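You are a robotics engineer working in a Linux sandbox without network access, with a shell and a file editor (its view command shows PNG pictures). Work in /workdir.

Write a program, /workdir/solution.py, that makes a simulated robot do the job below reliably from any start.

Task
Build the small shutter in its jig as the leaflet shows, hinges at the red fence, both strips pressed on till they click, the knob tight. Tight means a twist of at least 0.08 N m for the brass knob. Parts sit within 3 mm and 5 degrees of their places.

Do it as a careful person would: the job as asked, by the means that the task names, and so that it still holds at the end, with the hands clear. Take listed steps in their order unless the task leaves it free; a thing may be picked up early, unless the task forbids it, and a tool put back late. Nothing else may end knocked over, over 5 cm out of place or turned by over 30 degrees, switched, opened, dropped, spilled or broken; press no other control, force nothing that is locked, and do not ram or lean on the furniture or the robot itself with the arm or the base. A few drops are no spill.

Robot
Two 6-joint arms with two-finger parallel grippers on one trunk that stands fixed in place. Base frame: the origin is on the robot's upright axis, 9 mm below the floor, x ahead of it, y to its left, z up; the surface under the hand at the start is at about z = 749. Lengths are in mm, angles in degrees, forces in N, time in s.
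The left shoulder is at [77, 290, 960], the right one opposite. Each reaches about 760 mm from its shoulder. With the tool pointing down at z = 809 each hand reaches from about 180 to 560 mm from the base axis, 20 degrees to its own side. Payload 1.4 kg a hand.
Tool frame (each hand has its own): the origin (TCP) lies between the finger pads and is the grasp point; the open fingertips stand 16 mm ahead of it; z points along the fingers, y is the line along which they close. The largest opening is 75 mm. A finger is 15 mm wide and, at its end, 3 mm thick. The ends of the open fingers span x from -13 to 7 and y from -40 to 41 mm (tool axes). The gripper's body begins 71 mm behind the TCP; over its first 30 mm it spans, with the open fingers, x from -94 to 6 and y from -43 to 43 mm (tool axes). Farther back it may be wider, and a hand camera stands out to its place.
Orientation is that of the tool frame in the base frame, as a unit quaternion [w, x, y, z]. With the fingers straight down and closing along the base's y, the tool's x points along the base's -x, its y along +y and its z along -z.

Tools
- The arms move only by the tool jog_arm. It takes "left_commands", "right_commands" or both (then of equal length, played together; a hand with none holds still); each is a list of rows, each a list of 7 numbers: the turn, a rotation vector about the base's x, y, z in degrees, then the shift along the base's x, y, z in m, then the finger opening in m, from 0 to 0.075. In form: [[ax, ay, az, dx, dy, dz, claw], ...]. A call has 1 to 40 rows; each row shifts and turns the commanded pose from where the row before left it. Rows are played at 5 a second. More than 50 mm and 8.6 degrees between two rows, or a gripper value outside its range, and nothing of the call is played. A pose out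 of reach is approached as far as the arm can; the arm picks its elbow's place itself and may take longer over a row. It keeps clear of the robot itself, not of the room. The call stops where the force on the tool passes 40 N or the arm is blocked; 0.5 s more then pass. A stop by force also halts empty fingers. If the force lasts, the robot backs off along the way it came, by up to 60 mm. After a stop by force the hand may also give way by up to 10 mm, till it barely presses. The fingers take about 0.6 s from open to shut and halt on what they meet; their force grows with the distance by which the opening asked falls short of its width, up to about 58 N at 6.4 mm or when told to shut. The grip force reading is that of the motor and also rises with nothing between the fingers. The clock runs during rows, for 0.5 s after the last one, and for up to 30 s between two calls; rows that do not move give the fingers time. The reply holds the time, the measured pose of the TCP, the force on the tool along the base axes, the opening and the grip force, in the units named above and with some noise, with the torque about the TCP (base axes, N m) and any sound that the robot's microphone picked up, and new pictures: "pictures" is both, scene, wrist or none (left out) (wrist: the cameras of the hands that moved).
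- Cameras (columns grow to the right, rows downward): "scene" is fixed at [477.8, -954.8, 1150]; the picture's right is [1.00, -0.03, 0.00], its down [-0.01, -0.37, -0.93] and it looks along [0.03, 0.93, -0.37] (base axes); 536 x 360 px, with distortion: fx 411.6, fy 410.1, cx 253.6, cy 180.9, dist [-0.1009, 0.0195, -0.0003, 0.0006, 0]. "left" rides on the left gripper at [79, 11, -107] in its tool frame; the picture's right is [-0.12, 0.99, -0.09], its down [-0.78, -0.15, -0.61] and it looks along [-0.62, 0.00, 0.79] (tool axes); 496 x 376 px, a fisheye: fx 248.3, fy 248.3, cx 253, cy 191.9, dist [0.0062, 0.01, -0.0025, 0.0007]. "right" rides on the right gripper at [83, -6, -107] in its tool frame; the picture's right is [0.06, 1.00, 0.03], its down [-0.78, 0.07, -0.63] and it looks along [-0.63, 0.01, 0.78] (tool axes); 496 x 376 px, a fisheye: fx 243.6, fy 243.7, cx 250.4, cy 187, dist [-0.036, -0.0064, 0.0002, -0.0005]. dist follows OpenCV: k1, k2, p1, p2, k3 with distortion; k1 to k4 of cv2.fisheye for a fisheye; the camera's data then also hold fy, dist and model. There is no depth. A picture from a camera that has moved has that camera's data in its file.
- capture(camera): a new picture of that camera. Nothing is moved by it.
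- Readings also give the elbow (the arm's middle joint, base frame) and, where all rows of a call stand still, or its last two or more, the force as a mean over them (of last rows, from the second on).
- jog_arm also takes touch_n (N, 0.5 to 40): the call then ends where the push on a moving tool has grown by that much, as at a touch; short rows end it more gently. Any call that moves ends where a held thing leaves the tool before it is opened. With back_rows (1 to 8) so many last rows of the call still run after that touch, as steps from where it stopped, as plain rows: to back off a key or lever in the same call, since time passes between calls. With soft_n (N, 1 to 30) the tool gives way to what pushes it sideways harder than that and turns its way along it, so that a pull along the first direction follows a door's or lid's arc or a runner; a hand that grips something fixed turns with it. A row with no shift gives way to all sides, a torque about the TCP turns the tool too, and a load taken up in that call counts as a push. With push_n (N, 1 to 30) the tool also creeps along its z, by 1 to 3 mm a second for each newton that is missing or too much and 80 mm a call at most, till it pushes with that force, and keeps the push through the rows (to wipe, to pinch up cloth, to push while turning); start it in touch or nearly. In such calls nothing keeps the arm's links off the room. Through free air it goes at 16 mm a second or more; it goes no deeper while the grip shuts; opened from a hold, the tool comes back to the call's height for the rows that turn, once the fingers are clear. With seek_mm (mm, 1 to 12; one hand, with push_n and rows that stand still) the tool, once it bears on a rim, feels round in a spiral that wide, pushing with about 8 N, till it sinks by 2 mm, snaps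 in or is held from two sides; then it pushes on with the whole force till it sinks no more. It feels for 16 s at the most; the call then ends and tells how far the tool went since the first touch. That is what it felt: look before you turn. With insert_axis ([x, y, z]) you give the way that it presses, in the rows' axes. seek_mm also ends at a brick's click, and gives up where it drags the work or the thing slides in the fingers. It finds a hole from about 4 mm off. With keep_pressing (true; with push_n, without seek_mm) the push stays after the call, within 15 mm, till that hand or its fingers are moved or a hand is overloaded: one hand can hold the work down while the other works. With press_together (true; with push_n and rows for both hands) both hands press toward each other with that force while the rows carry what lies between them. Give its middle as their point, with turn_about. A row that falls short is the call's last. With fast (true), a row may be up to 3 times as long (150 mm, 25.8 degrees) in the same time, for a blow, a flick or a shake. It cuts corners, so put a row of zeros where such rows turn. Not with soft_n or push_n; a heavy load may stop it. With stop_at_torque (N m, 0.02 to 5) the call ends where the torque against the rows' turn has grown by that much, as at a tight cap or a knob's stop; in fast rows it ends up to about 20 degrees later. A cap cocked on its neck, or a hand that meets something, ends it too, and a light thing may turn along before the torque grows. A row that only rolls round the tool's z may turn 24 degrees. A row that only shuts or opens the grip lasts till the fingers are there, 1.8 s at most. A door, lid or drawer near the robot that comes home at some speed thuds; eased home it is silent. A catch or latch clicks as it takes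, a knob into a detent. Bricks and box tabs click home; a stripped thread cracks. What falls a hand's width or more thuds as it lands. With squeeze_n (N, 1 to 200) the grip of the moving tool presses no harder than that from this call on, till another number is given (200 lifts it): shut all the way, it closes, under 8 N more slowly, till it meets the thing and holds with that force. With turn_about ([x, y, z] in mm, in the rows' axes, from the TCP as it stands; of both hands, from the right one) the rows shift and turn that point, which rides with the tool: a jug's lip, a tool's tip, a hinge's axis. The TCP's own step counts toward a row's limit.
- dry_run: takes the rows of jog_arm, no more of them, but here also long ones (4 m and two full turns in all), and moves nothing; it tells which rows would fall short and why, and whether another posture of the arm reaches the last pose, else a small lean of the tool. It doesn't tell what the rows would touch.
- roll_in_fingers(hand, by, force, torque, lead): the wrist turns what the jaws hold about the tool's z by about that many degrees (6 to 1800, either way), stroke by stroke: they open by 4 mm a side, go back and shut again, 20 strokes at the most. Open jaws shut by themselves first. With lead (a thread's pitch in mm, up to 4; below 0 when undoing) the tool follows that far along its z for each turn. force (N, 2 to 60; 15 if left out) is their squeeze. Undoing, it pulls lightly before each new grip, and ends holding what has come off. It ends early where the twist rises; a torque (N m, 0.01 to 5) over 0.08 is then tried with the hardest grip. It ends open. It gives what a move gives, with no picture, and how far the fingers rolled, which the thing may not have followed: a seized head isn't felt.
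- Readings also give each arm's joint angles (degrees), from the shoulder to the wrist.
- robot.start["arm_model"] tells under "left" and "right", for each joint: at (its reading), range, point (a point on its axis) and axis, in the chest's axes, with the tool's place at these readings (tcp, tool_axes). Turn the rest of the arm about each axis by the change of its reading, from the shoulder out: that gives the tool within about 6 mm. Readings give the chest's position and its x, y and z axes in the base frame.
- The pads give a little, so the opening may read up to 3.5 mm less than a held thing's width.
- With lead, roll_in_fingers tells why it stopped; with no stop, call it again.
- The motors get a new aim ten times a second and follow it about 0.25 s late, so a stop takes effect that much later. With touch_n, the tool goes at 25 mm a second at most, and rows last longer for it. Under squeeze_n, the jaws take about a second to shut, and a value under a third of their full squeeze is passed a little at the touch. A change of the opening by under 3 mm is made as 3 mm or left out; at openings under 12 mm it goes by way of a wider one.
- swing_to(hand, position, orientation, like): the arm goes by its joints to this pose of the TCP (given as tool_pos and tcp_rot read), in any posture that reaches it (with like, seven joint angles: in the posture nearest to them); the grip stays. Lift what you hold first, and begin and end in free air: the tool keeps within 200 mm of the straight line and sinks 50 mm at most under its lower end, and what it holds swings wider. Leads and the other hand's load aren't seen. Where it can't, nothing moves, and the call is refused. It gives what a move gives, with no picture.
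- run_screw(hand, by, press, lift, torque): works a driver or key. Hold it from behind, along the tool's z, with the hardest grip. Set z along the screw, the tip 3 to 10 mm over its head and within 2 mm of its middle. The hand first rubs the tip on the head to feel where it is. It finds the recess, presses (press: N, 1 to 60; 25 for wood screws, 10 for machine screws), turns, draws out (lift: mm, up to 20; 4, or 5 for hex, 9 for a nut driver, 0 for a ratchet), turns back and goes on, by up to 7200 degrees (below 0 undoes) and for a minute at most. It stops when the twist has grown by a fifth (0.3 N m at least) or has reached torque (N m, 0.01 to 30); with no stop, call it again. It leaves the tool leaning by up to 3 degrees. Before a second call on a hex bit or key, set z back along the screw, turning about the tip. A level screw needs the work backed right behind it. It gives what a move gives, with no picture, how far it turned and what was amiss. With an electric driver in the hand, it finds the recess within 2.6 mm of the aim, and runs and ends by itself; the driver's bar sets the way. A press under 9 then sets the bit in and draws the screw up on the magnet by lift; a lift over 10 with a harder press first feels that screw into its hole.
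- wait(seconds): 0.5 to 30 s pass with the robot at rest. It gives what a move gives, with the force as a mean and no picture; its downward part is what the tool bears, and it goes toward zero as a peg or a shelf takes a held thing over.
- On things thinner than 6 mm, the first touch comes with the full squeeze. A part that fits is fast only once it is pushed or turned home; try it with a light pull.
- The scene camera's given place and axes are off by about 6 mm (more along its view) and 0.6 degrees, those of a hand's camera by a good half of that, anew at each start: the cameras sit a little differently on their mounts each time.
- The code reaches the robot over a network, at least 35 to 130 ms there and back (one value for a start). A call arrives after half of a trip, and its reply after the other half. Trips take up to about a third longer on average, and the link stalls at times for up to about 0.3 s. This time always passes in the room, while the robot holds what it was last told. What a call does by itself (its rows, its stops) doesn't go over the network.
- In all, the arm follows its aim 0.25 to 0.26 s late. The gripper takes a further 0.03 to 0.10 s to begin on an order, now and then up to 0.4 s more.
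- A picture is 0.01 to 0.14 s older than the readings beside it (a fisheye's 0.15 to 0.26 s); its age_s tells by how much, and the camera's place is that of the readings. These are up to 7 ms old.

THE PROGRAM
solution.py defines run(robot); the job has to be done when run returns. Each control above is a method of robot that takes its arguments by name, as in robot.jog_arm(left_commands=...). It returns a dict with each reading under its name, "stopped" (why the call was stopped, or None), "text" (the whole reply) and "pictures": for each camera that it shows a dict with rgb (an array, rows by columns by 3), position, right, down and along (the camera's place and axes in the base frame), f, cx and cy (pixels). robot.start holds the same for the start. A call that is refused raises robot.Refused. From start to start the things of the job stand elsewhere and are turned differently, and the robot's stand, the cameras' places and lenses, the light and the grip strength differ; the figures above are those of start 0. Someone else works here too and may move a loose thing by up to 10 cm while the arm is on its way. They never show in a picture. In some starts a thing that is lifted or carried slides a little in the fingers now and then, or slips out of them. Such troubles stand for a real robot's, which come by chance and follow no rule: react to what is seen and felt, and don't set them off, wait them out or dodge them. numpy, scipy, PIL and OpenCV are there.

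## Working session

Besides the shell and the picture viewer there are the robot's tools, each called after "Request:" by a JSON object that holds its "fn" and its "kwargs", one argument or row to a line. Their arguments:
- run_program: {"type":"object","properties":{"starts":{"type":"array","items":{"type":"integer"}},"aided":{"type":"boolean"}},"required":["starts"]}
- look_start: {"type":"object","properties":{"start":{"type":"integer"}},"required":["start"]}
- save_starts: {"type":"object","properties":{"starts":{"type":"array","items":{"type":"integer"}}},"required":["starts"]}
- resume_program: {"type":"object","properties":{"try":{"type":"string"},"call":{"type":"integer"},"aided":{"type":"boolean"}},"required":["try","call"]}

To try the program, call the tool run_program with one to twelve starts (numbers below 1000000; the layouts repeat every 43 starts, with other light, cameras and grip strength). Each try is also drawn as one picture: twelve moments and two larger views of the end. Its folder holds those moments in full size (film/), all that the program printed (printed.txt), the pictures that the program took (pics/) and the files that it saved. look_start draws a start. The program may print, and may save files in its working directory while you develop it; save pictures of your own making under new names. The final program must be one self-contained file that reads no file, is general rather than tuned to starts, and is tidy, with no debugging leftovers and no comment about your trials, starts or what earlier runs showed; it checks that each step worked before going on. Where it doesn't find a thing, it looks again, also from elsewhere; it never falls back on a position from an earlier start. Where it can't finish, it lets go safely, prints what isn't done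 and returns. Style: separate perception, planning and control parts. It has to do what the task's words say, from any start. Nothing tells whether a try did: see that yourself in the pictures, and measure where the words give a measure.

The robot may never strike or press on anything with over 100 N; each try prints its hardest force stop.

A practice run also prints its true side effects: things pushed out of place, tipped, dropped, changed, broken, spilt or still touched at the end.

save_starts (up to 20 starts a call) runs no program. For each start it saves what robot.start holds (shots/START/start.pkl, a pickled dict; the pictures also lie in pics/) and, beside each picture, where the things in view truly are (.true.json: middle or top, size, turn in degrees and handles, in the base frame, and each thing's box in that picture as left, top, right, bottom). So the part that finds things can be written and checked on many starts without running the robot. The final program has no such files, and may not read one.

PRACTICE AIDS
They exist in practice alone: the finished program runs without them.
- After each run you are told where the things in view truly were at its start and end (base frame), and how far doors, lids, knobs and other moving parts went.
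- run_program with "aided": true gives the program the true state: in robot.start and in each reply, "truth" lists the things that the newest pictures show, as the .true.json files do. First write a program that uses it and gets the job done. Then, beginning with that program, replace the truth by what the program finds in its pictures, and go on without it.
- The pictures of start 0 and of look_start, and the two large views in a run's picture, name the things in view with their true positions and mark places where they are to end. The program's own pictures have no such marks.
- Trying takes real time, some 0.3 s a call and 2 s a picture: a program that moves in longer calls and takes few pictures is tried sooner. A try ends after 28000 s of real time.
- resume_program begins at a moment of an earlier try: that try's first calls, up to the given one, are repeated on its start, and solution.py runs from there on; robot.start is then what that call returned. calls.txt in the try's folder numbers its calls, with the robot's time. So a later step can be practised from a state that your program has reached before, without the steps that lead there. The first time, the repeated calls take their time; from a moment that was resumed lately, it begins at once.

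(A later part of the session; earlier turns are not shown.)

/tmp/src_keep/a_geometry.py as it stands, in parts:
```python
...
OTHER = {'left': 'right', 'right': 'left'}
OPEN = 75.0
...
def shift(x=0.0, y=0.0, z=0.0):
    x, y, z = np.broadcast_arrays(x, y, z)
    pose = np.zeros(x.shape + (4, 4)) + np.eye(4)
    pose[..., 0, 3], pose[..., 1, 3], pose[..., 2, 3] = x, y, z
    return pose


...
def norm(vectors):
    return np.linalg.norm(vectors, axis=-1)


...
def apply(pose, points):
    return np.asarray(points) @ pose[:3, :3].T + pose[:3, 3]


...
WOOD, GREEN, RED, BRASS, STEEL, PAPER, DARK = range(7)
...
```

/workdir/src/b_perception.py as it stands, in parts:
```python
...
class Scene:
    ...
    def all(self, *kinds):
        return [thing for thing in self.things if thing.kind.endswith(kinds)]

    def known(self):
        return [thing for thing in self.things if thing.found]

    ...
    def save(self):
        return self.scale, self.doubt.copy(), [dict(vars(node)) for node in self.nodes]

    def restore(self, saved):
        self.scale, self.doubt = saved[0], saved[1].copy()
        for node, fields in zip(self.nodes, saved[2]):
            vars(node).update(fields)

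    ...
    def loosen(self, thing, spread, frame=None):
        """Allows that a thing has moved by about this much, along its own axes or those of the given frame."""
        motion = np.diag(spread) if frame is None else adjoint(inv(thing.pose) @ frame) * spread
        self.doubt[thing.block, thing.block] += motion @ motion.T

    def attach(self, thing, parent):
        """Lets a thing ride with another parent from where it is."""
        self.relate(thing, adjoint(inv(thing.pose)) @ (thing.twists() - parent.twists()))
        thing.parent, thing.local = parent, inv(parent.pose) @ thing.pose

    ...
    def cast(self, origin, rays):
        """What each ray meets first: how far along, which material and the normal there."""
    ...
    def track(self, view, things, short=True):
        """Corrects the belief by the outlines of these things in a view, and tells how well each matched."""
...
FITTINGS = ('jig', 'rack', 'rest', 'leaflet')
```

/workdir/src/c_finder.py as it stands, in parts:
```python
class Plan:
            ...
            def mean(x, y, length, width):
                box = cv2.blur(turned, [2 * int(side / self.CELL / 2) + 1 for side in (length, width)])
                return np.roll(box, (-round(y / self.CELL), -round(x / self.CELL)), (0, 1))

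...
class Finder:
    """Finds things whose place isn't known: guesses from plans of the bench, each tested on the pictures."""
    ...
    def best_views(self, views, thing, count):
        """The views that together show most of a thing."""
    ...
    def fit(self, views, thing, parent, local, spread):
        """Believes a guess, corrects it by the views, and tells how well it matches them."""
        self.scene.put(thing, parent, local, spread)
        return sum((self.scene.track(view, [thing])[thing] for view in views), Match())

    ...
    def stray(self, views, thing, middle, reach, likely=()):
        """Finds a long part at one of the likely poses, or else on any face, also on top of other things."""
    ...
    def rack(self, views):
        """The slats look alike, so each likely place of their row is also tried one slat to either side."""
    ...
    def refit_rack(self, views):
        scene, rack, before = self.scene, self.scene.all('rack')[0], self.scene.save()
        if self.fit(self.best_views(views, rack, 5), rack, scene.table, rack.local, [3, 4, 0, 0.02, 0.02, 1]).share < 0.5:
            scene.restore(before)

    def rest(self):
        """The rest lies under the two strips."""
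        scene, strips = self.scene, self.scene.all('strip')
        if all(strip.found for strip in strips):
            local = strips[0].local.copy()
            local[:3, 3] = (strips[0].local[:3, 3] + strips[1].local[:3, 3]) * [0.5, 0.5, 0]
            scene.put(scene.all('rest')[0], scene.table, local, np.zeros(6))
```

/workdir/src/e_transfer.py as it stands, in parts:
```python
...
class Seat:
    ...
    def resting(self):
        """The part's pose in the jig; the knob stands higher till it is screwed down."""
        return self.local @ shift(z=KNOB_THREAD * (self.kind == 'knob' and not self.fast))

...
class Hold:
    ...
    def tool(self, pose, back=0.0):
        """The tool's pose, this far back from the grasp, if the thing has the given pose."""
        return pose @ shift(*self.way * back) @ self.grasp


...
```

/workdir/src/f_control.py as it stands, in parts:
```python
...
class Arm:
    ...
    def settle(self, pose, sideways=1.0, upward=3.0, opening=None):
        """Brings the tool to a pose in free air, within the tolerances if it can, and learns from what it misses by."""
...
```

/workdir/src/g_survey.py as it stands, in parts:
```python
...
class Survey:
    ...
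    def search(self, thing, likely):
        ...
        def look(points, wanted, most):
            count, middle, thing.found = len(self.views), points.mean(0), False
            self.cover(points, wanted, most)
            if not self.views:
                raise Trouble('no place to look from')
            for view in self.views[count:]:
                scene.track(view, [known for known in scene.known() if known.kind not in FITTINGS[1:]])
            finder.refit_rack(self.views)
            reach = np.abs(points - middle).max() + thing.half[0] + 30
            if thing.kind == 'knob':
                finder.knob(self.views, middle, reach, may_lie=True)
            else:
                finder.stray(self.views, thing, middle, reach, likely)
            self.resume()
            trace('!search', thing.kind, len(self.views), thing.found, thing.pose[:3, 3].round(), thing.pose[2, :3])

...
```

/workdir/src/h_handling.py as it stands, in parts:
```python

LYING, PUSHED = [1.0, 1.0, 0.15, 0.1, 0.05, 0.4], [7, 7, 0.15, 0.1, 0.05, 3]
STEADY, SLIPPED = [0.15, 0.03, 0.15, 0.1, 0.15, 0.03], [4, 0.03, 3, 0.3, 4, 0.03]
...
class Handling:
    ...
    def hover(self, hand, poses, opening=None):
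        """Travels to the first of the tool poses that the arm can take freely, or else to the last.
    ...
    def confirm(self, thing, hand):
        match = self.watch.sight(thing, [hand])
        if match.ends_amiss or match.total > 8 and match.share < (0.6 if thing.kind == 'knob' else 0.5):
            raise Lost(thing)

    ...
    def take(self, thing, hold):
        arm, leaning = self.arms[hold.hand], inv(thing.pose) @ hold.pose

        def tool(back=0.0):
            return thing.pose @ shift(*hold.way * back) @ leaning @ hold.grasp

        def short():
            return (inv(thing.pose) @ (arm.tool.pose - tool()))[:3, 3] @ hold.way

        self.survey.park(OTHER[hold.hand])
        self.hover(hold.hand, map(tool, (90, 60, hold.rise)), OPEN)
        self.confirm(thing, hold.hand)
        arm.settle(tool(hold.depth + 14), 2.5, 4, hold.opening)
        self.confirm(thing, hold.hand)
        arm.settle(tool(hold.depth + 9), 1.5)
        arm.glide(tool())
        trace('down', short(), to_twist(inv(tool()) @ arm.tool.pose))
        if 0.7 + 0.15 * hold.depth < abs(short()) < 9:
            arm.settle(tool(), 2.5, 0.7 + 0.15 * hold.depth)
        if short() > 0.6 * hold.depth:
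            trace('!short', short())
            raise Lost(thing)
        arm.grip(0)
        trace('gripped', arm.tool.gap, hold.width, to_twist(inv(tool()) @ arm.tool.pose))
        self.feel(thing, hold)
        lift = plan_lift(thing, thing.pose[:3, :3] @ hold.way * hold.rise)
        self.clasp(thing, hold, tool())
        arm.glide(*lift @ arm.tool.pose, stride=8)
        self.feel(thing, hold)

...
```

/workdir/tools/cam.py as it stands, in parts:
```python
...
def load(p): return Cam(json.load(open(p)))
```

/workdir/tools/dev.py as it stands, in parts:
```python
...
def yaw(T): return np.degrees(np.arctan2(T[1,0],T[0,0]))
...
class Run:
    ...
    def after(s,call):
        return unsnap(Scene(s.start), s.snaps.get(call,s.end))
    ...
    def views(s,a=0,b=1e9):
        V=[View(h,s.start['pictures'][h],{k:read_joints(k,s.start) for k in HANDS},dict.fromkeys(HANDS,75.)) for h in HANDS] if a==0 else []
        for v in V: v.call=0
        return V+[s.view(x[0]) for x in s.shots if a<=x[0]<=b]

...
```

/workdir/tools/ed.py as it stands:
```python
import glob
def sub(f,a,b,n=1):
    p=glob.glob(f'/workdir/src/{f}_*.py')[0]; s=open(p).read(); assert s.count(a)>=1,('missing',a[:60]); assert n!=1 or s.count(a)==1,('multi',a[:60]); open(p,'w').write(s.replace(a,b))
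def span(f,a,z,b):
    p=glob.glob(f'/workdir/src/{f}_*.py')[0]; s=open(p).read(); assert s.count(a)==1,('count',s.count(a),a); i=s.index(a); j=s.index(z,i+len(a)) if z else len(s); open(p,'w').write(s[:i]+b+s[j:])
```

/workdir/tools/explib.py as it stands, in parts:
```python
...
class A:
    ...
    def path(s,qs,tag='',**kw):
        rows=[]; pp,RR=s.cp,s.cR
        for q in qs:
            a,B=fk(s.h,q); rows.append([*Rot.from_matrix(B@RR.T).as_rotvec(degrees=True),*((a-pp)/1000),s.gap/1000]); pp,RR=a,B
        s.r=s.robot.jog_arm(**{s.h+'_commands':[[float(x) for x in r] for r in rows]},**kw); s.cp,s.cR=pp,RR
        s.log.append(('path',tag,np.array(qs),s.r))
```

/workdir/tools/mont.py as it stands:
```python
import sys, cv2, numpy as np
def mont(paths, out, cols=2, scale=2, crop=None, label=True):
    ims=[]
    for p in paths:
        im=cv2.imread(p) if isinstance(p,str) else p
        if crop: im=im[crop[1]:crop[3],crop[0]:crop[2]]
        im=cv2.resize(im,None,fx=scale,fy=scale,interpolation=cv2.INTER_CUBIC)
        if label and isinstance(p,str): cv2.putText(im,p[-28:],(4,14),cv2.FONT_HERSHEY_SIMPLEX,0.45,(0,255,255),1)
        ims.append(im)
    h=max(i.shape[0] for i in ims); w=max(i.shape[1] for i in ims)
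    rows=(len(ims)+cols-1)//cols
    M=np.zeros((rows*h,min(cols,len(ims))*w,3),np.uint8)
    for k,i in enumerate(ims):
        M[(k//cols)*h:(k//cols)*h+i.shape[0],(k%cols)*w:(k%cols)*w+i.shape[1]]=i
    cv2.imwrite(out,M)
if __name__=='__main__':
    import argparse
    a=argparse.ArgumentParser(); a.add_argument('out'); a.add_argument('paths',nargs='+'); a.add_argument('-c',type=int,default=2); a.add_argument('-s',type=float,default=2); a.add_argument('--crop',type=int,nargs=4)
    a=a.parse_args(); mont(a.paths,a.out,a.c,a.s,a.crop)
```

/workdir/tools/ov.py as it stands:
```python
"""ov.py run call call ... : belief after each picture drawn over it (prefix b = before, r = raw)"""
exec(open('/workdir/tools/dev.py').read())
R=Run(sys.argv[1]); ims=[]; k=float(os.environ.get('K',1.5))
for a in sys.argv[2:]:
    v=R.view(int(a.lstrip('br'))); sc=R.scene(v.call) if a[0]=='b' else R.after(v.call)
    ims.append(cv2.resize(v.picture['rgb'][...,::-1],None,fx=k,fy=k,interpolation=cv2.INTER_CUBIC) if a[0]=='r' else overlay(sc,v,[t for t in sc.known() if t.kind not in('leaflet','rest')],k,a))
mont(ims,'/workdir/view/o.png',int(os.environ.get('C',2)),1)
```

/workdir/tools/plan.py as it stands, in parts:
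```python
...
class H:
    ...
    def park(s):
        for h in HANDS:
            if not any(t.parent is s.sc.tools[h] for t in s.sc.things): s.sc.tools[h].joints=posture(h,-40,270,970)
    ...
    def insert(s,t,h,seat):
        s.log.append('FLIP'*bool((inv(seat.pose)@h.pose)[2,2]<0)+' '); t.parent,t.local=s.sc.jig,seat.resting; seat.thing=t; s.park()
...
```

```bash
cd /workdir && rm -f view/o.png; C=3 K=1.2 python3 tools/ov.py 042_start1053 213 215 217; cat tools/se.py; sed -n 325,385p src/c_finder.py
```

```text
"""se.py run a b kind : replays a search on the views of calls a..b"""
exec(open('/workdir/tools/dev.py').read())
def trace(*a): print(*['%.2f'%x if isinstance(x,float) else x for x in a])
def search(name,a,b):
    R=Run(name); sc=R.scene(a); V=R.views(a,b); t=[t for t in sc.things if not t.found][0]; f=Finder(sc); t0=time.process_time()
    for v in V: sc.track(v,[k for k in sc.known() if k.kind not in FITTINGS[1:]])
    f.refit_rack(V); m=t.pose[:3,3]; r=140+1.5*t.half[0]
    if t.kind=='knob': f.knob(V,m,r,True)
    else: f.stray(V,t,m,r,[t.pose])
    T={tuple(x['centre']):x for c in R.calls[a:b] for x in c[2].get('truth',[]) if x['name'].endswith(t.kind)}
    K=[k.pose[:3,3] for k in sc.known() if k is not t]; x=max(T.values(),key=lambda x:norm(np.array(K)-x['centre']).min(),default={})
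    print('=>',t.kind,t.found,t.pose[:3,3].round(),t.pose[2,:3],'%.0fs'%(time.process_time()-t0),'true',x.get('centre'),x.get('yaw'),x.get('tilt'))
    return R,sc,V,t
if __name__=='__main__':
    R,sc,V,t=search(sys.argv[1],int(sys.argv[2]),int(sys.argv[3]))
    if t.found:
        seat=[s for st in leaflet_steps(sc) for s in st if s.kind==t.kind][-1]; m=Transfer(sc,t,seat).best(); print(m and (m.cost,m.take.hand,m.seated,m.take.opening,m.take.tool(t.pose)[:3,2]))
        lighter = resample(view.tones, outer)[..., 0] - resample(view.tones, inner)[..., 0]
        bluer = resample(view.blueness, outer) - resample(view.blueness, inner)
        steps = np.tanh(np.abs(lighter) / 0.2) + np.tanh(bluer / 0.1)
        return np.where(resample(view.clear, inner, cv2.INTER_NEAREST), steps, 0.4).mean(1)

    def ground(self, places):
        """How high the known things rise above the bench at these places."""
        above = np.r_[places.mean(0), 3000]
        return 3000 * (1 - self.scene.cast(apply(self.scene.table.pose, above), np.pad(places, ((0, 0), (0, 1))) - above)[0])

    def resting(self, thing, spot, roll):
        """A guess of how a long part, rolled about its length, comes to rest when it is let down at a level spot."""
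        half = np.abs(turn('x', roll)[:3, :3]) @ thing.half
        x, y = np.meshgrid(np.linspace(-1, 1, 61) * (half[0] - 6), np.linspace(-0.6, 0.6, 5) * half[1])
        ground = self.ground(apply(spot, np.c_[x.ravel(), y.ravel(), 0 * x.ravel()])[:, :2]).reshape(x.shape).max(0)
        slopes = np.linspace(-0.4, 0.4, 161)
        heights = (ground - slopes[:, None] * x[0]).max(1)
        k = (heights + 3 * np.abs(slopes)).argmin()
        local = spot @ shift(z=heights[k]) @ turn('y', -np.degrees(np.arctan(slopes[k]))) @ shift(z=half[2]) @ turn('x', roll)
        level = heights[k] < 0.5 and roll % 90 == 0
        return thing, self.scene.table, local, np.abs(adjoint(turn('x', roll))) @ ROUGHLY_LEVEL if level else TUMBLED

    def stray(self, views, thing, middle, reach, likely=()):
        """Finds a long part at one of the likely poses, or else on any face, also on top of other things."""
        scene, length, spots = self.scene, 2 * thing.half[0], []
        guesses = [(thing, scene.table, inv(scene.table.pose) @ pose, [3, 1, 1, 2, 0.3, 0.5]) for pose in likely]
        if self.settle_on(views, guesses, least=0.8, count=5):
            return
        for height, (kind, pattern) in itertools.product((14, 34), ((Plan, bar_pattern), (EdgePlan, frame_pattern))):
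            plan = kind(scene, views, middle, reach, height)
            free = self.unexplained(plan.points, parts=kind is Plan)
            for width in np.unique(np.round(thing.half[1:] / 2.5) * 5):
                for _, spot in plan.spots(pattern(length, width), 2, (length / 3, 12), where=free):
                    offsets = [np.abs(inv(other) @ spot)[[0, 1, 1], [3, 3, 0]] for other in spots]
                    spots += [spot] * all((offset > (9, 5, 0.06)).any() for offset in offsets)
        turns = (0, 180)[:1 + ('stile' in thing.kind)]
        for spot, heading, half_roll, roll in itertools.product(spots, turns, turns, range(0, 180, 30)):
            guesses.append(self.resting(thing, spot @ turn('z', heading), half_roll + roll))
        self.settle_on(views, guesses, least=0.68, count=5)

    def recognise(self, views, thing):
        """Tells a long part's kind and heading by its top: a stud or hole in the middle, and slots along one side."""
        x, y = np.meshgrid(np.arange(-56, 57), [-11, 11, -3, -1.5, 0, 1.5, 3])
        points, marks = apply(thing.pose, np.dstack([x, y, 0 * y + thing.half[2]])), []
        slots = np.hanning(x.shape[1]) * np.exp(2j * np.pi * x[0] / np.diff(SLOT_MOUTHS)[0]) / 28
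        for view in self.best_views(views, thing, 8):
            camera = self.scene.enter(view)
            eye, pixels = (inv(thing.pose) @ camera)[:3, 3], self.scene.lenses[view.hand].project(apply(inv(camera), points))
            if eye[2] > 0.5 * norm(eye) and resample(view.clear, pixels, cv2.INTER_NEAREST).all():
                tones = resample(view.tones, pixels)[..., :2]
                odd = norm((tones[2:] - np.median(tones[2:, np.abs(x[0]) < 25], (0, 1))) * [1, 2])
                marks.append([np.mean(odd[:, np.abs(x[0]) <= 5] ** 2) ** 0.5, *np.abs(tones[:2, :, 0] @ slots)])
        if not marks:
            return 'not seen well enough', 0
        middle, *sides = np.median(marks[:4], 0)
        trace('marks', thing.kind, middle, *sides, len(marks))
        if max(sides) < 0.06:
            return 'three-hole strip' if middle > 0.045 else 'two-hole strip', 0
        return 'studded stile' if middle > 0.04 else 'hinged stile', 180 * ((middle > 0.04) != (sides[1] > sides[0]))

    def parts(self, views, things, kind_of_plan, pattern, least):
```

View /workdir/view/o.png

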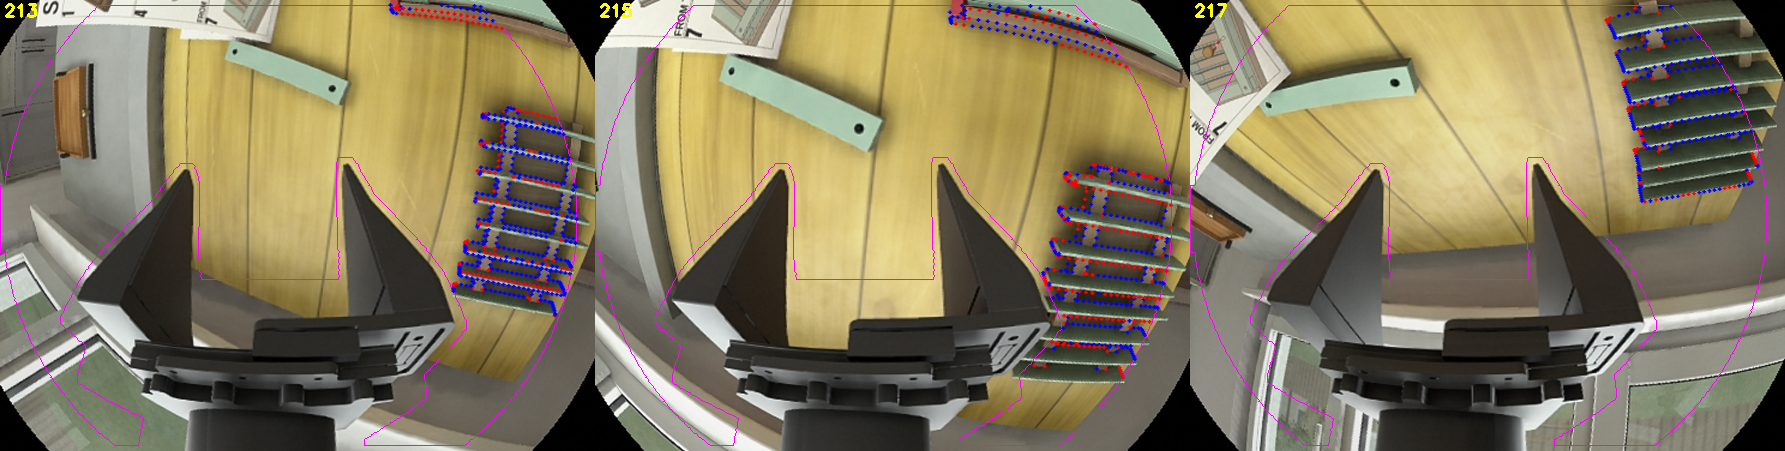

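```bash
cd /workdir && grep -n "def cast" -A18 src/b_perception.py; python3 tools/se.py 042_start1053 204 217 | cut -c1-170; awk -F'|' '$1>=325 && $1<=395' runs/042_start1055/trace.txt | cut -c1-190 | grep -v "settle\|fixed" | head -70
```

```text
339:    def cast(self, origin, rays):
340-        """What each ray meets first: how far along, which material and the normal there."""
341-        depth = (self.table.pose[2, 3] - origin[2]) / np.minimum(rays[:, 2], -1e-6)
342-        material, normal = np.full(len(rays), WOOD), np.tile([0.0, 0, 1], (len(rays), 1))
343-        for thing in self.known():
344-            shape, pose = thing.body()
345-            back = inv(pose)
346-            index, along, piece, facing = shape.cast(apply(back, origin), rays @ back[:3, :3].T)
347-            nearer = along < depth[index]
348-            index = index[nearer]
349-            depth[index], material[index] = along[nearer], shape.material[piece[nearer]]
350-            normal[index] = unit(facing[nearer] @ pose[:3, :3].T)
351-        return depth, material, normal
352-
353-    def edges_at(self, hand, points, tangents):
354-        """Pixels and pixel normals of edge points in the camera frame, and how the pixels move with a twist there."""
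355-        lens = self.lenses[hand]
356-        pixels = lens.project(points)
357-        slide = np.stack([lens.project(points + step) - pixels for step in 0.01 * np.eye(3)], -1) * 100
guess 1
guess 79 cross rail [710. 411.   8.] 74/78 cross rail [709. 407.  10.] 90/108 cross rail [709. 409.   7.] 89/107 cross rail [751. 282.  30.] 52/64
guess 40 cross rail [709. 410.   7.] 200/221 cross rail [709. 409.   8.] 183/202 cross rail [711. 411.   5.] 157/168 cross rail [708. 410.  14.] 124/192
guess 6 cross rail [709. 410.   8.] 450/470 cross rail [709. 410.   7.] 467/504 cross rail [710. 411.   6.] 382/387 cross rail [709. 411.  12.] 290/432
=> cross rail True [709. 410. 751.] [ 0.    0.01 -1.  ] 10s true [711.0, 391.0, 751.0] 84.0 0
(np.float64(27.63106467888808), 'left', True, np.float64(53.03422090154697), array([ 0.61, -0.06, -0.79]))
325|724 sight slat [42. 38. 27. 11.] [-0.2  -1.98 -0.05  0.14 -0.01  0.1 ]
325|724 sight slat [42. 28. 27. 15.] [11.61 -3.54  0.    0.05  0.   -0.14]
327|727 sight slat [42. 35. 27. 20.] [ 0.27 -1.29  0.03 -0.   -0.   -0.4 ]
327|727 sight slat [42. 34. 27. 19.] [ 0.49 -1.6   0.03 -0.03 -0.   -0.48]
329|733 down -1.74 [ 1.23 -0.89  1.3   0.1   0.18  0.06]
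330|734 gripped 3.80 4.90 [ 0.88 -1.24  1.15  0.2   0.13 -0.05]
331|737 moves [np.float64(1.4)]
331|737 move slat 1.43 True right right False True
335|748 sight slat [10. 10. 37. 35.] [-0.95 -0.04  0.5  -0.22  0.17 -0.07]
335|748 sight slat [10. 10. 37. 35.] [-1.73  0.13  1.03 -0.1   0.22  0.05]
338|751 sight slat [ 6.  6. 34. 34.] [-0.13  0.06  0.15  0.15  0.03  0.06]
338|751 sight slat [ 6.  6. 33. 33.] [-0.53  0.09  0.34  0.19  0.13  0.09]
338|751 lined 1.34 [ 1.3   0.06  0.28  1.3  -0.33  0.28] [0.45 0.29 0.46 0.54 0.3  0.2 ]
339|756 inserted [ 0.21 -0.93 -0.59  0.21 -1.58  0.67]
339|756 inserted [ 0.21 -0.93 -0.59  0.21 -1.58  0.67]
341|756 sight slat [19. 19.  9.  6.] [-0.12  0.04  0.04 -0.01  0.01  0.02]
341|756 sight slat [20. 20.  9.  7.] [-0.7   0.02 -0.11 -0.05 -0.12  0.  ]
341|756 in slat 5 from the right right [-0.7 -0.4 -1.1 -0.7 -0.8 -0.1]
341|756 inserted [-0.68 -0.38 -1.05 -0.68 -0.76 -0.1 ]
346|762 sight slat [51. 49.  6.  4.] [-0.16  0.05 -0.08 -0.02  0.02 -0.01]
346|762 sight slat [56. 51.  8.  5.] [ -0.     0.91 -13.35   7.74   0.97  -0.2 ]
346|762 sits slat 5 from the right [51. 49.  6.  4.] [-0.2  0.1 -0.1 -0.2  0.  -0.1]
346|762 moves [np.float64(7.8), np.float64(10.9), np.float64(11.3)]
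346|762 move slat 7.83 False right right False True
349|773 sight slat [42. 20. 22. 10.] [ 0.02 -2.82 -0.1   0.14  0.01 -0.33]
349|773 sight slat [42. 27. 18. 10.] [-1.66 -6.42 -0.12  0.03  0.03 -1.33]
351|777 sight slat [38. 13. 27.  9.] [-0.  0. -0. -0. -0.  0.]
351|777 sight slat [38. 17. 27.  7.] [-0.  0. -0. -0. -0.  0.]
351|777 !trouble the slat isn't where it should be
359|792 through slat 0.00 0.00
359|792 through slat 0.00 0.00
359|792 through slat 0.00 0.00
359|792 guess 4 slat [434. 175.  20.] 110/163 slat [ 487. -130.   26.] 0/0 slat [ 489. -103.   26.] 0/0 slat [491. -75.  25.] 2/31
359|792 guess 70 slat [418. 235.  35.] 27/32 slat [423. 201.  44.] 39/54 slat [432. 181.  25.] 28/35 slat [515. -18.  45.] 27/32
359|792 guess 40 slat [515. -17.  44.] 77/92 slat [515. -19.  44.] 73/88 slat [434. 175.  20.] 69/92 slat [435. 175.  25.] 65/87
359|792 through slat 84.51 96.00
359|792 through slat 89.27 114.00
359|792 through slat 2.25 30.00
359|792 guess 6 slat [419. 235.  34.] 107/132 slat [434. 175.  20.] 107/164 slat [434. 175.  23.] 103/158 slat [435. 170.  23.] 50/67
359|792 !search slat 4 True [419. 235. 773.] [ 0.    0.67 -0.74]
365|811 through slat 3.76 4.00
365|811 through slat 4.48 5.00
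365|811 through slat 4.21 8.00
365|811 guess 4 slat [434. 175.  20.] 153/214 slat [ 487. -130.   26.] 0/0 slat [ 489. -103.   25.] 0/1 slat [491. -75.  25.] 2/32
365|811 guess 64 slat [417. 210.  46.] 38/39 slat [423. 230.  28.] 38/44 slat [421. 234.  25.] 35/46 slat [428. 188.  30.] 23/26
365|811 guess 40 slat [418. 210.  45.] 67/74 slat [429. 187.  29.] 44/54 slat [429. 187.  29.] 48/63 slat [421. 217.  40.] 53/72
365|811 through slat 22.79 225.00
365|811 through slat 0.00 29.00
365|811 guess 6 slat [422. 217.  38.] 136/206 slat [423. 232.  26.] 91/132 slat [436. 170.  18.] 112/177 slat [430. 186.  29.] 108/172
365|811 !search slat 7 False [419. 235. 773.] [ 0.    0.68 -0.74]
371|832 through slat 3.71 4.00
371|832 through slat 4.39 5.00
371|832 through slat 4.40 8.00
371|832 guess 4 slat [434. 175.  20.] 163/217 slat [ 487. -130.   26.] 0/0 slat [ 489. -103.   25.] 0/1 slat [491. -75.  25.] 2/32
371|832 guess 82 slat [416. 210.  46.] 38/39 slat [515. -17.  42.] 47/65 slat [515. -10.  41.] 41/55 slat [428. 189.  31.] 26/29
371|832 guess 40 slat [418. 210.  45.] 67/74 slat [434. 174.  19.] 74/92 slat [515. -19.  43.] 72/90 slat [435. 175.  20.] 74/95
371|832 through slat 127.72 165.00
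371|832 through slat 14.17 156.00
371|832 guess 6 slat [434. 175.  20.] 163/219 slat [434. 174.  20.] 157/208 slat [434. 174.  19.] 139/184 slat [422. 211.  38.] 140/206
371|832 !search slat 10 True [434. 175. 759.] [-0.    0.03  1.  ]
377|859 through slat 6.87 8.00
377|859 through slat 4.44 5.00
377|859 through slat 4.32 8.00
377|859 guess 4 slat [434. 175.  20.] 162/215 slat [ 487. -131.   27.] 28/38 slat [ 489. -103.   25.] 0/19 slat [491. -75.  25.] 2/50
377|859 guess 64 slat [417. 210.  46.] 38/39 slat [423. 231.  29.] 38/44 slat [434. 177.  30.] 27/28 slat [435. 177.  30.] 29/34
377|859 guess 40 slat [421. 241.  37.] 59/73 slat [417. 208.  45.] 48/56 slat [423. 235.  31.] 49/57 slat [426. 206.  29.] 40/47
377|859 through slat 9.40 163.00
377|859 through slat 0.45 78.00
377|859 through slat 11.58 93.00
377|859 through slat -18.34 49.00
```

```bash
cd /workdir && cat > /tmp/r.py <<'EOF'
exec(open('/workdir/tools/dev.py').read())
def trace(*a): print(*['%.2f'%x if isinstance(x,float) else x for x in a])
R=Run('042_start1053'); sc=R.after(217); V=R.views(204,217); t=[t for t in sc.things if not t.found][0]; f=Finder(sc)
so=f.settle_on
def s2(v,g,**k): print([(x[2][:3,3].round(),round(yaw(x[2]))) for x in g[1::6] if norm(x[2][:2,3]-[709,411])<20]); return so(v,g,**k)
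f.settle_on=s2
f.stray(V,t,np.array([709,411,760]),185,[shift(560,-16,775)])
EOF
python3 /tmp/r.py | cut -c1-300; rm -f view/o.png; C=3 K=1.3 python3 tools/ov.py 042_start1055 349 351 361; python3 - <<'EOF'
import pickle
L=pickle.load(open('/workdir/runs/042_start1055/log.pkl','rb')); last=None
for i,c in enumerate(L['calls']):
    T=[(t['name'][:6],t['centre'],t.get('yaw'),t.get('tilt')) for t in c[2].get('truth',[]) if 'rack' in t['name'] or ('slat' in t['name'] and 150<t['centre'][1]<178)]
    if T and T!=last and len(T)==2: print(i,T); last=T
EOF
```

```text
[]
guess 1
[(array([709., 411.,   7.]), 0), (array([706., 411., 122.]), 175), (array([711., 399., 131.]), 165), (array([691., 409.,  84.]), 178)]
guess 73 cross rail [709. 409.   7.] 89/107 cross rail [707. 409.  16.] 59/96 cross rail [750. 323.  22.] 48/75 cross rail [707. 409.  15.] 58/109
guess 40 cross rail [709. 410.   7.] 200/220 cross rail [708. 410.  14.] 124/189 cross rail [707. 410.  13.] 116/219 cross rail [751. 322.  22.] 78/143
guess 6 cross rail [709. 410.   7.] 466/504 cross rail [709. 411.  12.] 291/431 cross rail [707. 410.  10.] 278/524 cross rail [747. 324.  17.] 119/250
0 [('louver', [425.0, 163.0, 760.0], -76.0, 0), ('slat r', [428.0, 149.0, 748.0], -76.0, 0)]
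243 [('louver', [425.0, 162.0, 760.0], -76.0, 0), ('slat r', [429.0, 147.0, 748.0], -76.0, 0)]
273 [('louver', [425.0, 161.0, 760.0], -76.0, 0), ('slat r', [429.0, 147.0, 748.0], -76.0, 0)]
301 [('louver', [425.0, 161.0, 760.0], -76.0, 0), ('slat r', [429.0, 146.0, 748.0], -76.0, 0)]
302 [('louver', [425.0, 159.0, 760.0], -76.0, 0), ('slat r', [429.0, 145.0, 748.0], -76.0, 0)]
329 [('louver', [426.0, 157.0, 760.0], -76.0, 0), ('slat r', [429.0, 143.0, 748.0], -76.0, 0)]
330 [('louver', [426.0, 156.0, 788.0], -76.0, 1), ('slat r', [429.0, 142.0, 748.0], -76.0, 0)]
```

View /workdir/view/o.png

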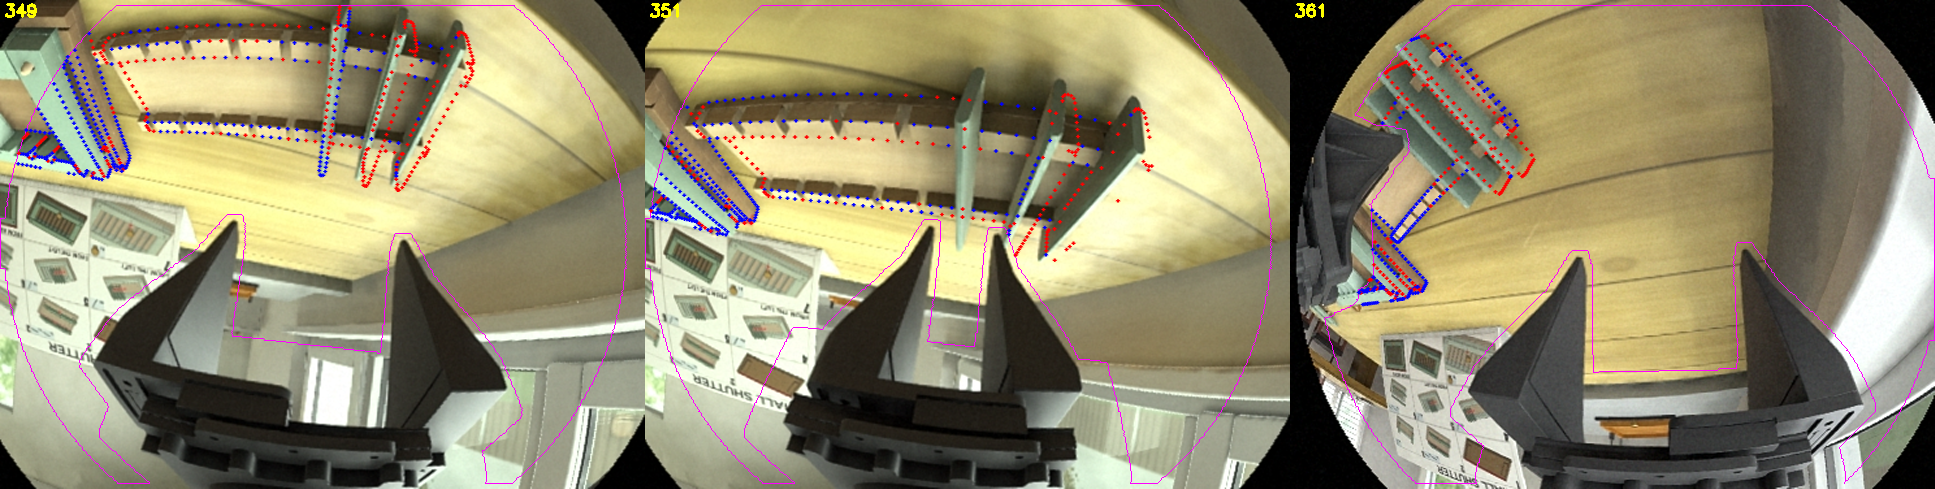

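```bash
cd /workdir && grep -n "WOOD" src/a_geometry.py | head; grep -n "def leaflet_shape" -A10 src/a_geometry.py; sed -n 385,445p src/c_finder.py; grep -n "def loosen" -B32 -A22 src/b_perception.py; grep -n "def track" -A62 src/b_perception.py
```

```text
144:WOOD, GREEN, RED, BRASS, STEEL, PAPER, DARK = range(7)
255:        shape.rod((DOWEL_X * end, 0, LAP_TOP), (DOWEL_X * end, 0, DOWEL_TOP - 1), 3.8, WOOD)
300:    shape.box((-167.2, 167.2), (-109, 109), (0, JIG_FLOOR), WOOD)
303:        shape.hull([(x, side * (97.4 + d), z) for x in (-167.2, 167.2) for d, z in fence], RED if side > 0 else WOOD)
304:        shape.hull([(side * (155.6 + d), y, z) for y in (-97.4, 97.4) for d, z in fence], WOOD)
306:                   WOOD)
313:    shape.box((-half[0], half[0]), (-half[1], half[1]), (0, floor), WOOD)
315:        shape.box(np.multiply(bars, side), (-half[1], half[1]), (floor, top), WOOD)
319:def leaflet_shape(half_width):
320-    """The leaning card and its prop, with room to spare at the top; the origin is the middle of its foot."""
321-    shape = Shape((half_width, 0, 0))
322-    profile = np.array([(1, 0, 0), (1.08, 0.5, 1.36), (1.08, 0.66, 1.36), (1, 0.98, 0)]) * half_width
323-    shape.hull([(side * x, y, z) for side in (-1, 1) for x, y, z in profile], PAPER)
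324-    return shape.finish()
325-
326-
327-FINGER_OUTLINE = np.array([(6.4, 23.1, -50.5), (6.1, 14.85, -29.8), (5.9, 7.6, -11.9), (5.8, 2.75, 15.7),
328-                           (4.6, 0.6, 16.4), (-5.55, 0.4, 16.1), (-18.2, 0.37, 1.85), (-45, 2.1, -28.15)])
329-FINGERTIP = 16.0
    def parts(self, views, things, kind_of_plan, pattern, least):
        """Finds stiles and strips that lie as they were laid out, and then the rails, which look like pieces of them."""
        scene = self.scene
        plan = kind_of_plan(scene, views, apply(scene.jig.pose, [0, 80, 0]), 750, 20)

        def missing(kinds):
            return {thing.kind: thing for thing in things if thing.kind.endswith(kinds) and not thing.found}

        def settle(spot, kinds, angles=(0, 180)):
            guesses = [(thing, scene.table, self.lying(thing, spot @ turn('z', angle), REST_TOP * ('strip' in kind)),
                        ROUGHLY_LEVEL) for kind, thing in missing(kinds).items() for angle in angles[:1 + ('stile' in kind)]]
            return guesses and self.settle_on(views, guesses, least)

        for kinds, length in ((('stile', 'strip'), 310), (('rail',), 194)):
            free = self.unexplained(plan.points)
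            for _, spot in plan.spots(pattern(length * scene.scale, 32), 7, (length / 2, 24), where=free):
                before, thing = scene.save(), settle(spot, kinds)
                if thing and 'rail' not in kinds:
                    (kind, angle), spot = self.recognise(views, thing), shift(z=-thing.local[2, 3]) @ thing.local
                    if angle or kind != thing.kind:
                        scene.restore(before)
                        settle(spot, kind, [angle])
            if missing(kinds):
                return

    def rack(self, views):
        """The slats look alike, so each likely place of their row is also tried one slat to either side."""
        scene, rack, slats = self.scene, self.scene.all('rack')[0], self.scene.all('slat')
        plan = Plan(scene, views, apply(scene.jig.pose, [0, 80, 0]), 750, 22)
        spots = plan.spots(comb_pattern(scene.scale), 2, (60, 45), where=self.unexplained(plan.points))
        before, pitch = scene.save(), RACK_PITCH * scene.scale
        results = [(0, before)]
        for (_, spot), aside in itertools.product(spots, (0, -pitch, pitch)):
            scene.restore(before)
            scene.put(rack, scene.table, spot @ shift(y=aside), FIRST_SPREAD['rack'])
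            for k, slat in enumerate(slats):
                scene.put(slat, rack, self.lying(slat, shift(y=(k - 3.5) * pitch), RACK_FLOOR), [0, 0.5, 0.3, 3, 0.1, 0.5])
            chosen = self.best_views(views, rack, 4)
            for view in chosen:
                scene.track(view, slats, short=False)
            matches = [self.fit(chosen, slat, rack, slat.local, [7, 0.5, 0.3, 3, 0.1, 0.3]) for slat in slats]
            trace('rack', rack.pose[:2, 3], aside, np.array([match.share for match in matches]))
            results.append((sum(match.share - 0.45 for match in matches), scene.save()))
        scene.restore(max(results, key=lambda result: result[0])[1])
        if rack.found:
            for slat in slats:
                scene.attach(slat, scene.table)
            self.refit_rack(views)

    def refit_rack(self, views):
        scene, rack, before = self.scene, self.scene.all('rack')[0], self.scene.save()
        if self.fit(self.best_views(views, rack, 5), rack, scene.table, rack.local, [3, 4, 0, 0.02, 0.02, 1]).share < 0.5:
            scene.restore(before)

    def rest(self):
        """The rest lies under the two strips."""
        scene, strips = self.scene, self.scene.all('strip')
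        if all(strip.found for strip in strips):
            local = strips[0].local.copy()
            local[:3, 3] = (strips[0].local[:3, 3] + strips[1].local[:3, 3]) * [0.5, 0.5, 0]
            scene.put(scene.all('rest')[0], scene.table, local, np.zeros(6))
268-                node.nudge(change[node.block])
269-
270-    def save(self):
271-        return self.scale, self.doubt.copy(), [dict(vars(node)) for node in self.nodes]
272-
273-    def restore(self, saved):
274-        self.scale, self.doubt = saved[0], saved[1].copy()
275-        for node, fields in zip(self.nodes, saved[2]):
276-            vars(node).update(fields)
277-
278-    def pull_toward(self, saved):
279-        """How an earlier belief about the arms, the bench and the kit's size pulls at each number of the state."""
280-        offset = np.zeros(len(self.doubt))
281-        offset[0] = saved[0] - self.scale
282-        for node, fields in zip(self.nodes, saved[2]):
283-            if not isinstance(node, Thing):
284-                offset[node.block] = node.offset(fields['local'])
285-        return np.linalg.pinv(saved[1]) @ offset
286-
287-    def put(self, thing, parent, local, spread):
288-        """Believes a thing to be at this pose in its parent; the spread is given along the thing's own axes."""
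289-        thing.parent, thing.local, thing.found = parent, local, True
290-        grows = local[:3, 3] * ([0, 0, 1] if parent is self.table else isinstance(parent, Thing))
291-        relation = np.zeros((6, len(self.doubt)))
292-        relation[:3, 0] = grows @ local[:3, :3] / self.scale
293-        self.relate(thing, relation)
294-        self.loosen(thing, spread)
295-
296-    def relate(self, thing, relation):
297-        self.doubt[thing.block] = relation @ self.doubt
298-        self.doubt[:, thing.block] = self.doubt @ relation.T
299-
300:    def loosen(self, thing, spread, frame=None):
301-        """Allows that a thing has moved by about this much, along its own axes or those of the given frame."""
302-        motion = np.diag(spread) if frame is None else adjoint(inv(thing.pose) @ frame) * spread
303-        self.doubt[thing.block, thing.block] += motion @ motion.T
304-
305-    def attach(self, thing, parent):
306-        """Lets a thing ride with another parent from where it is."""
307-        self.relate(thing, adjoint(inv(thing.pose)) @ (thing.twists() - parent.twists()))
308-        thing.parent, thing.local = parent, inv(parent.pose) @ thing.pose
309-
310-    def relabel(self, thing, symmetry):
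311-        """Describes a thing by another of its frames that look alike."""
312-        self.relate(thing, adjoint(inv(symmetry)) @ np.eye(len(self.doubt))[thing.block])
313-        thing.local = thing.local @ symmetry
314-
315-    def spread(self, thing, other):
316-        """The standard deviation of a thing's pose against another frame, along the thing's axes."""
317-        relation = adjoint(inv(thing.pose)) @ (thing.twists() - other.twists())
318-        return np.sqrt(np.abs(np.diag(relation @ self.doubt @ relation.T)))
319-
320-    def constrain(self, thing, parent, local, spread):
321-        """Takes in that a thing must be about at this pose in the given frame."""
322-        relation = adjoint(inv(thing.pose)) @ (thing.twists() - parent.twists())
479:    def track(self, view, things, short=True):
480-        """Corrects the belief by the outlines of these things in a view, and tells how well each matched."""
481-        camera = self.enter(view)
482-        size = 6 * len(things) + 2
483-        relation, noise = np.zeros((size, len(self.doubt))), np.zeros((size, size))
484-        relation[-2, 0], noise[-1, -1] = 1, 0.25 ** 2
485-        camera_twists = self.cameras[view.hand].twists()
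486-        for number, thing in enumerate(things):
487-            block = slice(6 * number, 6 * number + 6)
488-            relation[block] = adjoint(inv(camera)) @ (thing.twists() - camera_twists)
489-            seen_as = inv(camera) @ thing.pose
490-            blur = (0.1 + norm(seen_as[:3, 3]) / 1500) * MODEL_ROUGHNESS.get(thing.kind, 1)
491-            motion = adjoint(seen_as) * blur * np.r_[1, 1, 1, 40 / thing.half[[1, 0, 0]].clip(12)]
492-            noise[block, block] = motion @ motion.T
493-        edges, seen = self.absorb(view, lambda: self.outline(view, things, short), relation, noise)
494-        matches = {}
495-        for number, thing in enumerate(things):
496-            body, ends = (edges.owner == number) & ~edges.at_end, (edges.owner == number) & edges.at_end
497-            matches[thing] = Match((body.sum(), seen[body].sum(), ends.sum(), seen[ends].sum()))
498-        return matches
499-
500-    def calibrate_mount(self, view):
501-        """Finds where the camera sits on the hand from the outline of the open fingers."""
502-        self.enter(view)
503-        camera, half_gap = self.cameras[view.hand], view.gaps[view.hand] / 2
504-        rows = np.vstack([Shape().line(a, b) for a, b in zip(FINGER_OUTLINE, FINGER_OUTLINE[1:])])
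505-        points, tangents = rows[:, :3] + [0, half_gap, 0], rows[:, 3:6]
506-        points, tangents = np.r_[points, points * [1, -1, 1]], np.r_[tangents, tangents * [-1, 1, -1]]
507-        ones = np.ones(len(points), int)
508-
509-        def draw():
510-            back = inv(camera.local)
511-            pixels, normal, moves = self.edges_at(view.hand, apply(back, points), tangents @ back[:3, :3].T)
512-            return SimpleNamespace(pixels=pixels, normal=normal, moves=moves, tone=0 * ones, sense=ones,
513-                                   owner=0 * ones, trust=2 * ones)
514-
515-        view.clear = np.ones_like(view.clear)
516-        self.absorb(view, draw, -np.eye(len(self.doubt))[camera.block], np.diag([0.02, 0.02, 0.1, 0, 0, 0]))
517-        view.clear = None
518-        on_fingers = [(6, y, z) for y in range(-30, 31, 10) for z in (-74, -78, -82)]
519-        self.grey[view.hand] = self.lenses[view.hand].project(apply(inv(camera.local), on_fingers))
520-
521-
522-SHARED_SWING_ERROR = 1.4
523-MODEL_ROUGHNESS = {'jig': 2, 'knob': 2, 'rack': 6}
524-FITTINGS = ('jig', 'rack', 'rest', 'leaflet')
```

```bash
cd /workdir && cat > /tmp/e.py <<'EOF'
import sys; sys.path.insert(0,'tools')
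from ed import *
span('c','''        if rack.found:
            for slat in slats:''',"    def rest(self):",'''        if rack.found:
            self.place_rack(views, rack, slats)

    def place_rack(self, views, rack, slats):
        """Fits the rack under its slats, which ride with it from then on."""
        scene = self.scene
        for slat in slats:
            scene.attach(slat, scene.table)
        before = scene.save()
        if self.fit(self.best_views(views, rack, 5), rack, scene.table, rack.local, [3, 4, 0, 0.02, 0.02, 1]).share < 0.5:
            scene.restore(before)
        for slat in slats:
            scene.attach(slat, rack)

''')
span('c','''        """How high the known things rise above''',"    def resting(self",'''        """How high the known things that something could lie on rise above the bench at these places."""
        above = np.r_[places.mean(0), 3000]
        depth, material, _ = self.scene.cast(apply(self.scene.table.pose, above), np.pad(places, ((0, 0), (0, 1))) - above)
        return 3000 * (1 - depth) * (material != PAPER)

''')
sub('g','''                scene.track(view, [known for known in scene.known() if known.kind not in FITTINGS[1:]])
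            finder.refit_rack(self.views)
''','''                scene.track(view, [known for known in scene.known() if known.kind not in FITTINGS[2:]])
''')
sub('h','''        self.survey.park(OTHER[hold.hand])
        self.hover(hold.hand, map(tool, (90, 60, hold.rise)), OPEN)
        self.confirm(thing, hold.hand)
        arm.settle(tool(hold.depth + 14), 2.5, 4, hold.opening)
        self.confirm(thing, hold.hand)
''','''        self.survey.park(OTHER[hold.hand])
        self.hover(hold.hand, map(tool, (90, 60, hold.rise)), OPEN)
        self.confirm(thing, hold.hand)
        arm.settle(tool(hold.depth + 14), 2.5, 4, hold.opening)
        self.confirm(thing, hold.hand)
        if thing.kind == 'slat':
            self.scene.loosen(self.scene.all('rack')[0], TUGGED)
''')
sub('h',"LYING, PUSHED = [1.0, 1.0, 0.15, 0.1, 0.05, 0.4], [7, 7, 0.15, 0.1, 0.05, 3]","LYING, PUSHED, TUGGED = [1.0, 1.0, 0.15, 0.1, 0.05, 0.4], [7, 7, 0.15, 0.1, 0.05, 3], [0.7, 2, 0, 0, 0, 0.4]")
EOF
python3 /tmp/e.py; grep -n "parent" src/[c-i]_*.py | cut -c1-170; awk -F'|' '$1>=473 && $1<=492' runs/042_start1053/trace.txt | cut -c1-150 | grep -v "settle\|fixed\|through" | head; rm -f view/o.png; C=3 K=1.3 python3 tools/ov.py 042_start1053 476 478 495
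```

```text
src/c_finder.py:153:    def fit(self, views, thing, parent, local, spread):
src/c_finder.py:155:        self.scene.put(thing, parent, local, spread)
src/c_finder.py:179:        """Tries guesses (thing, parent, local pose, spread) on the views and keeps the best if it is good enough.
src/c_finder.py:227:            scene.put(thing, thing.parent, thing.local, FIRST_SPREAD.get(thing.kind, ROUGHLY_LEVEL))
src/d_planning.py:64:        self.held = [thing for thing in things if thing.parent is self.tool]
src/e_transfer.py:251:        station = stations[HANDS.index(thing.parent.hand)]
src/h_handling.py:31:        fixed = [thing for thing in scene.known() if thing.parent is scene.jig and thing.kind not in FITTINGS]
src/h_handling.py:54:            scene.loosen(thing, spread, thing.parent.pose if thing.held else level_frame(thing.pose))
src/h_handling.py:351:        arm = self.arms[thing.parent.hand]
src/i_job.py:35:                if thing is getattr(trouble, 'thing', None) or thing.held and thing.parent.gap < 1.5:
src/i_job.py:38:                if arm.opening == 0 and all(thing.parent is not arm.tool for thing in self.scene.things):
476|1124 sight slat [40. 30.  3.  3.] [-0.2   0.22 -0.03 -0.01 -0.02 -0.21]
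476|1124 sight slat [40. 30.  3.  3.] [-0.38  0.29 -0.03 -0.   -0.03 -0.27]
478|1128 sight slat [42. 17.  7.  7.] [ 0.56  0.4  -0.04 -0.02 -0.01 -0.1 ]
478|1128 sight slat [42. 17.  7.  7.] [ 0.66  0.45 -0.04 -0.02 -0.01 -0.12]
478|1128 !trouble the slat isn't where it should be
486|1143 guess 2 slat [342. 467.  20.] 168/190 slat [504. 210.  26.] 0/3
486|1143 !search slat 4 True [342. 467. 763.] [0.   0.02 1.  ]
492|1157 guess 2 slat [341. 467.  20.] 210/263 slat [504. 210.  26.] 0/4
492|1157 !search slat 7 True [341. 467. 762.] [0.   0.05 1.  ]
492|1157 moves [np.float64(2.4)]
```

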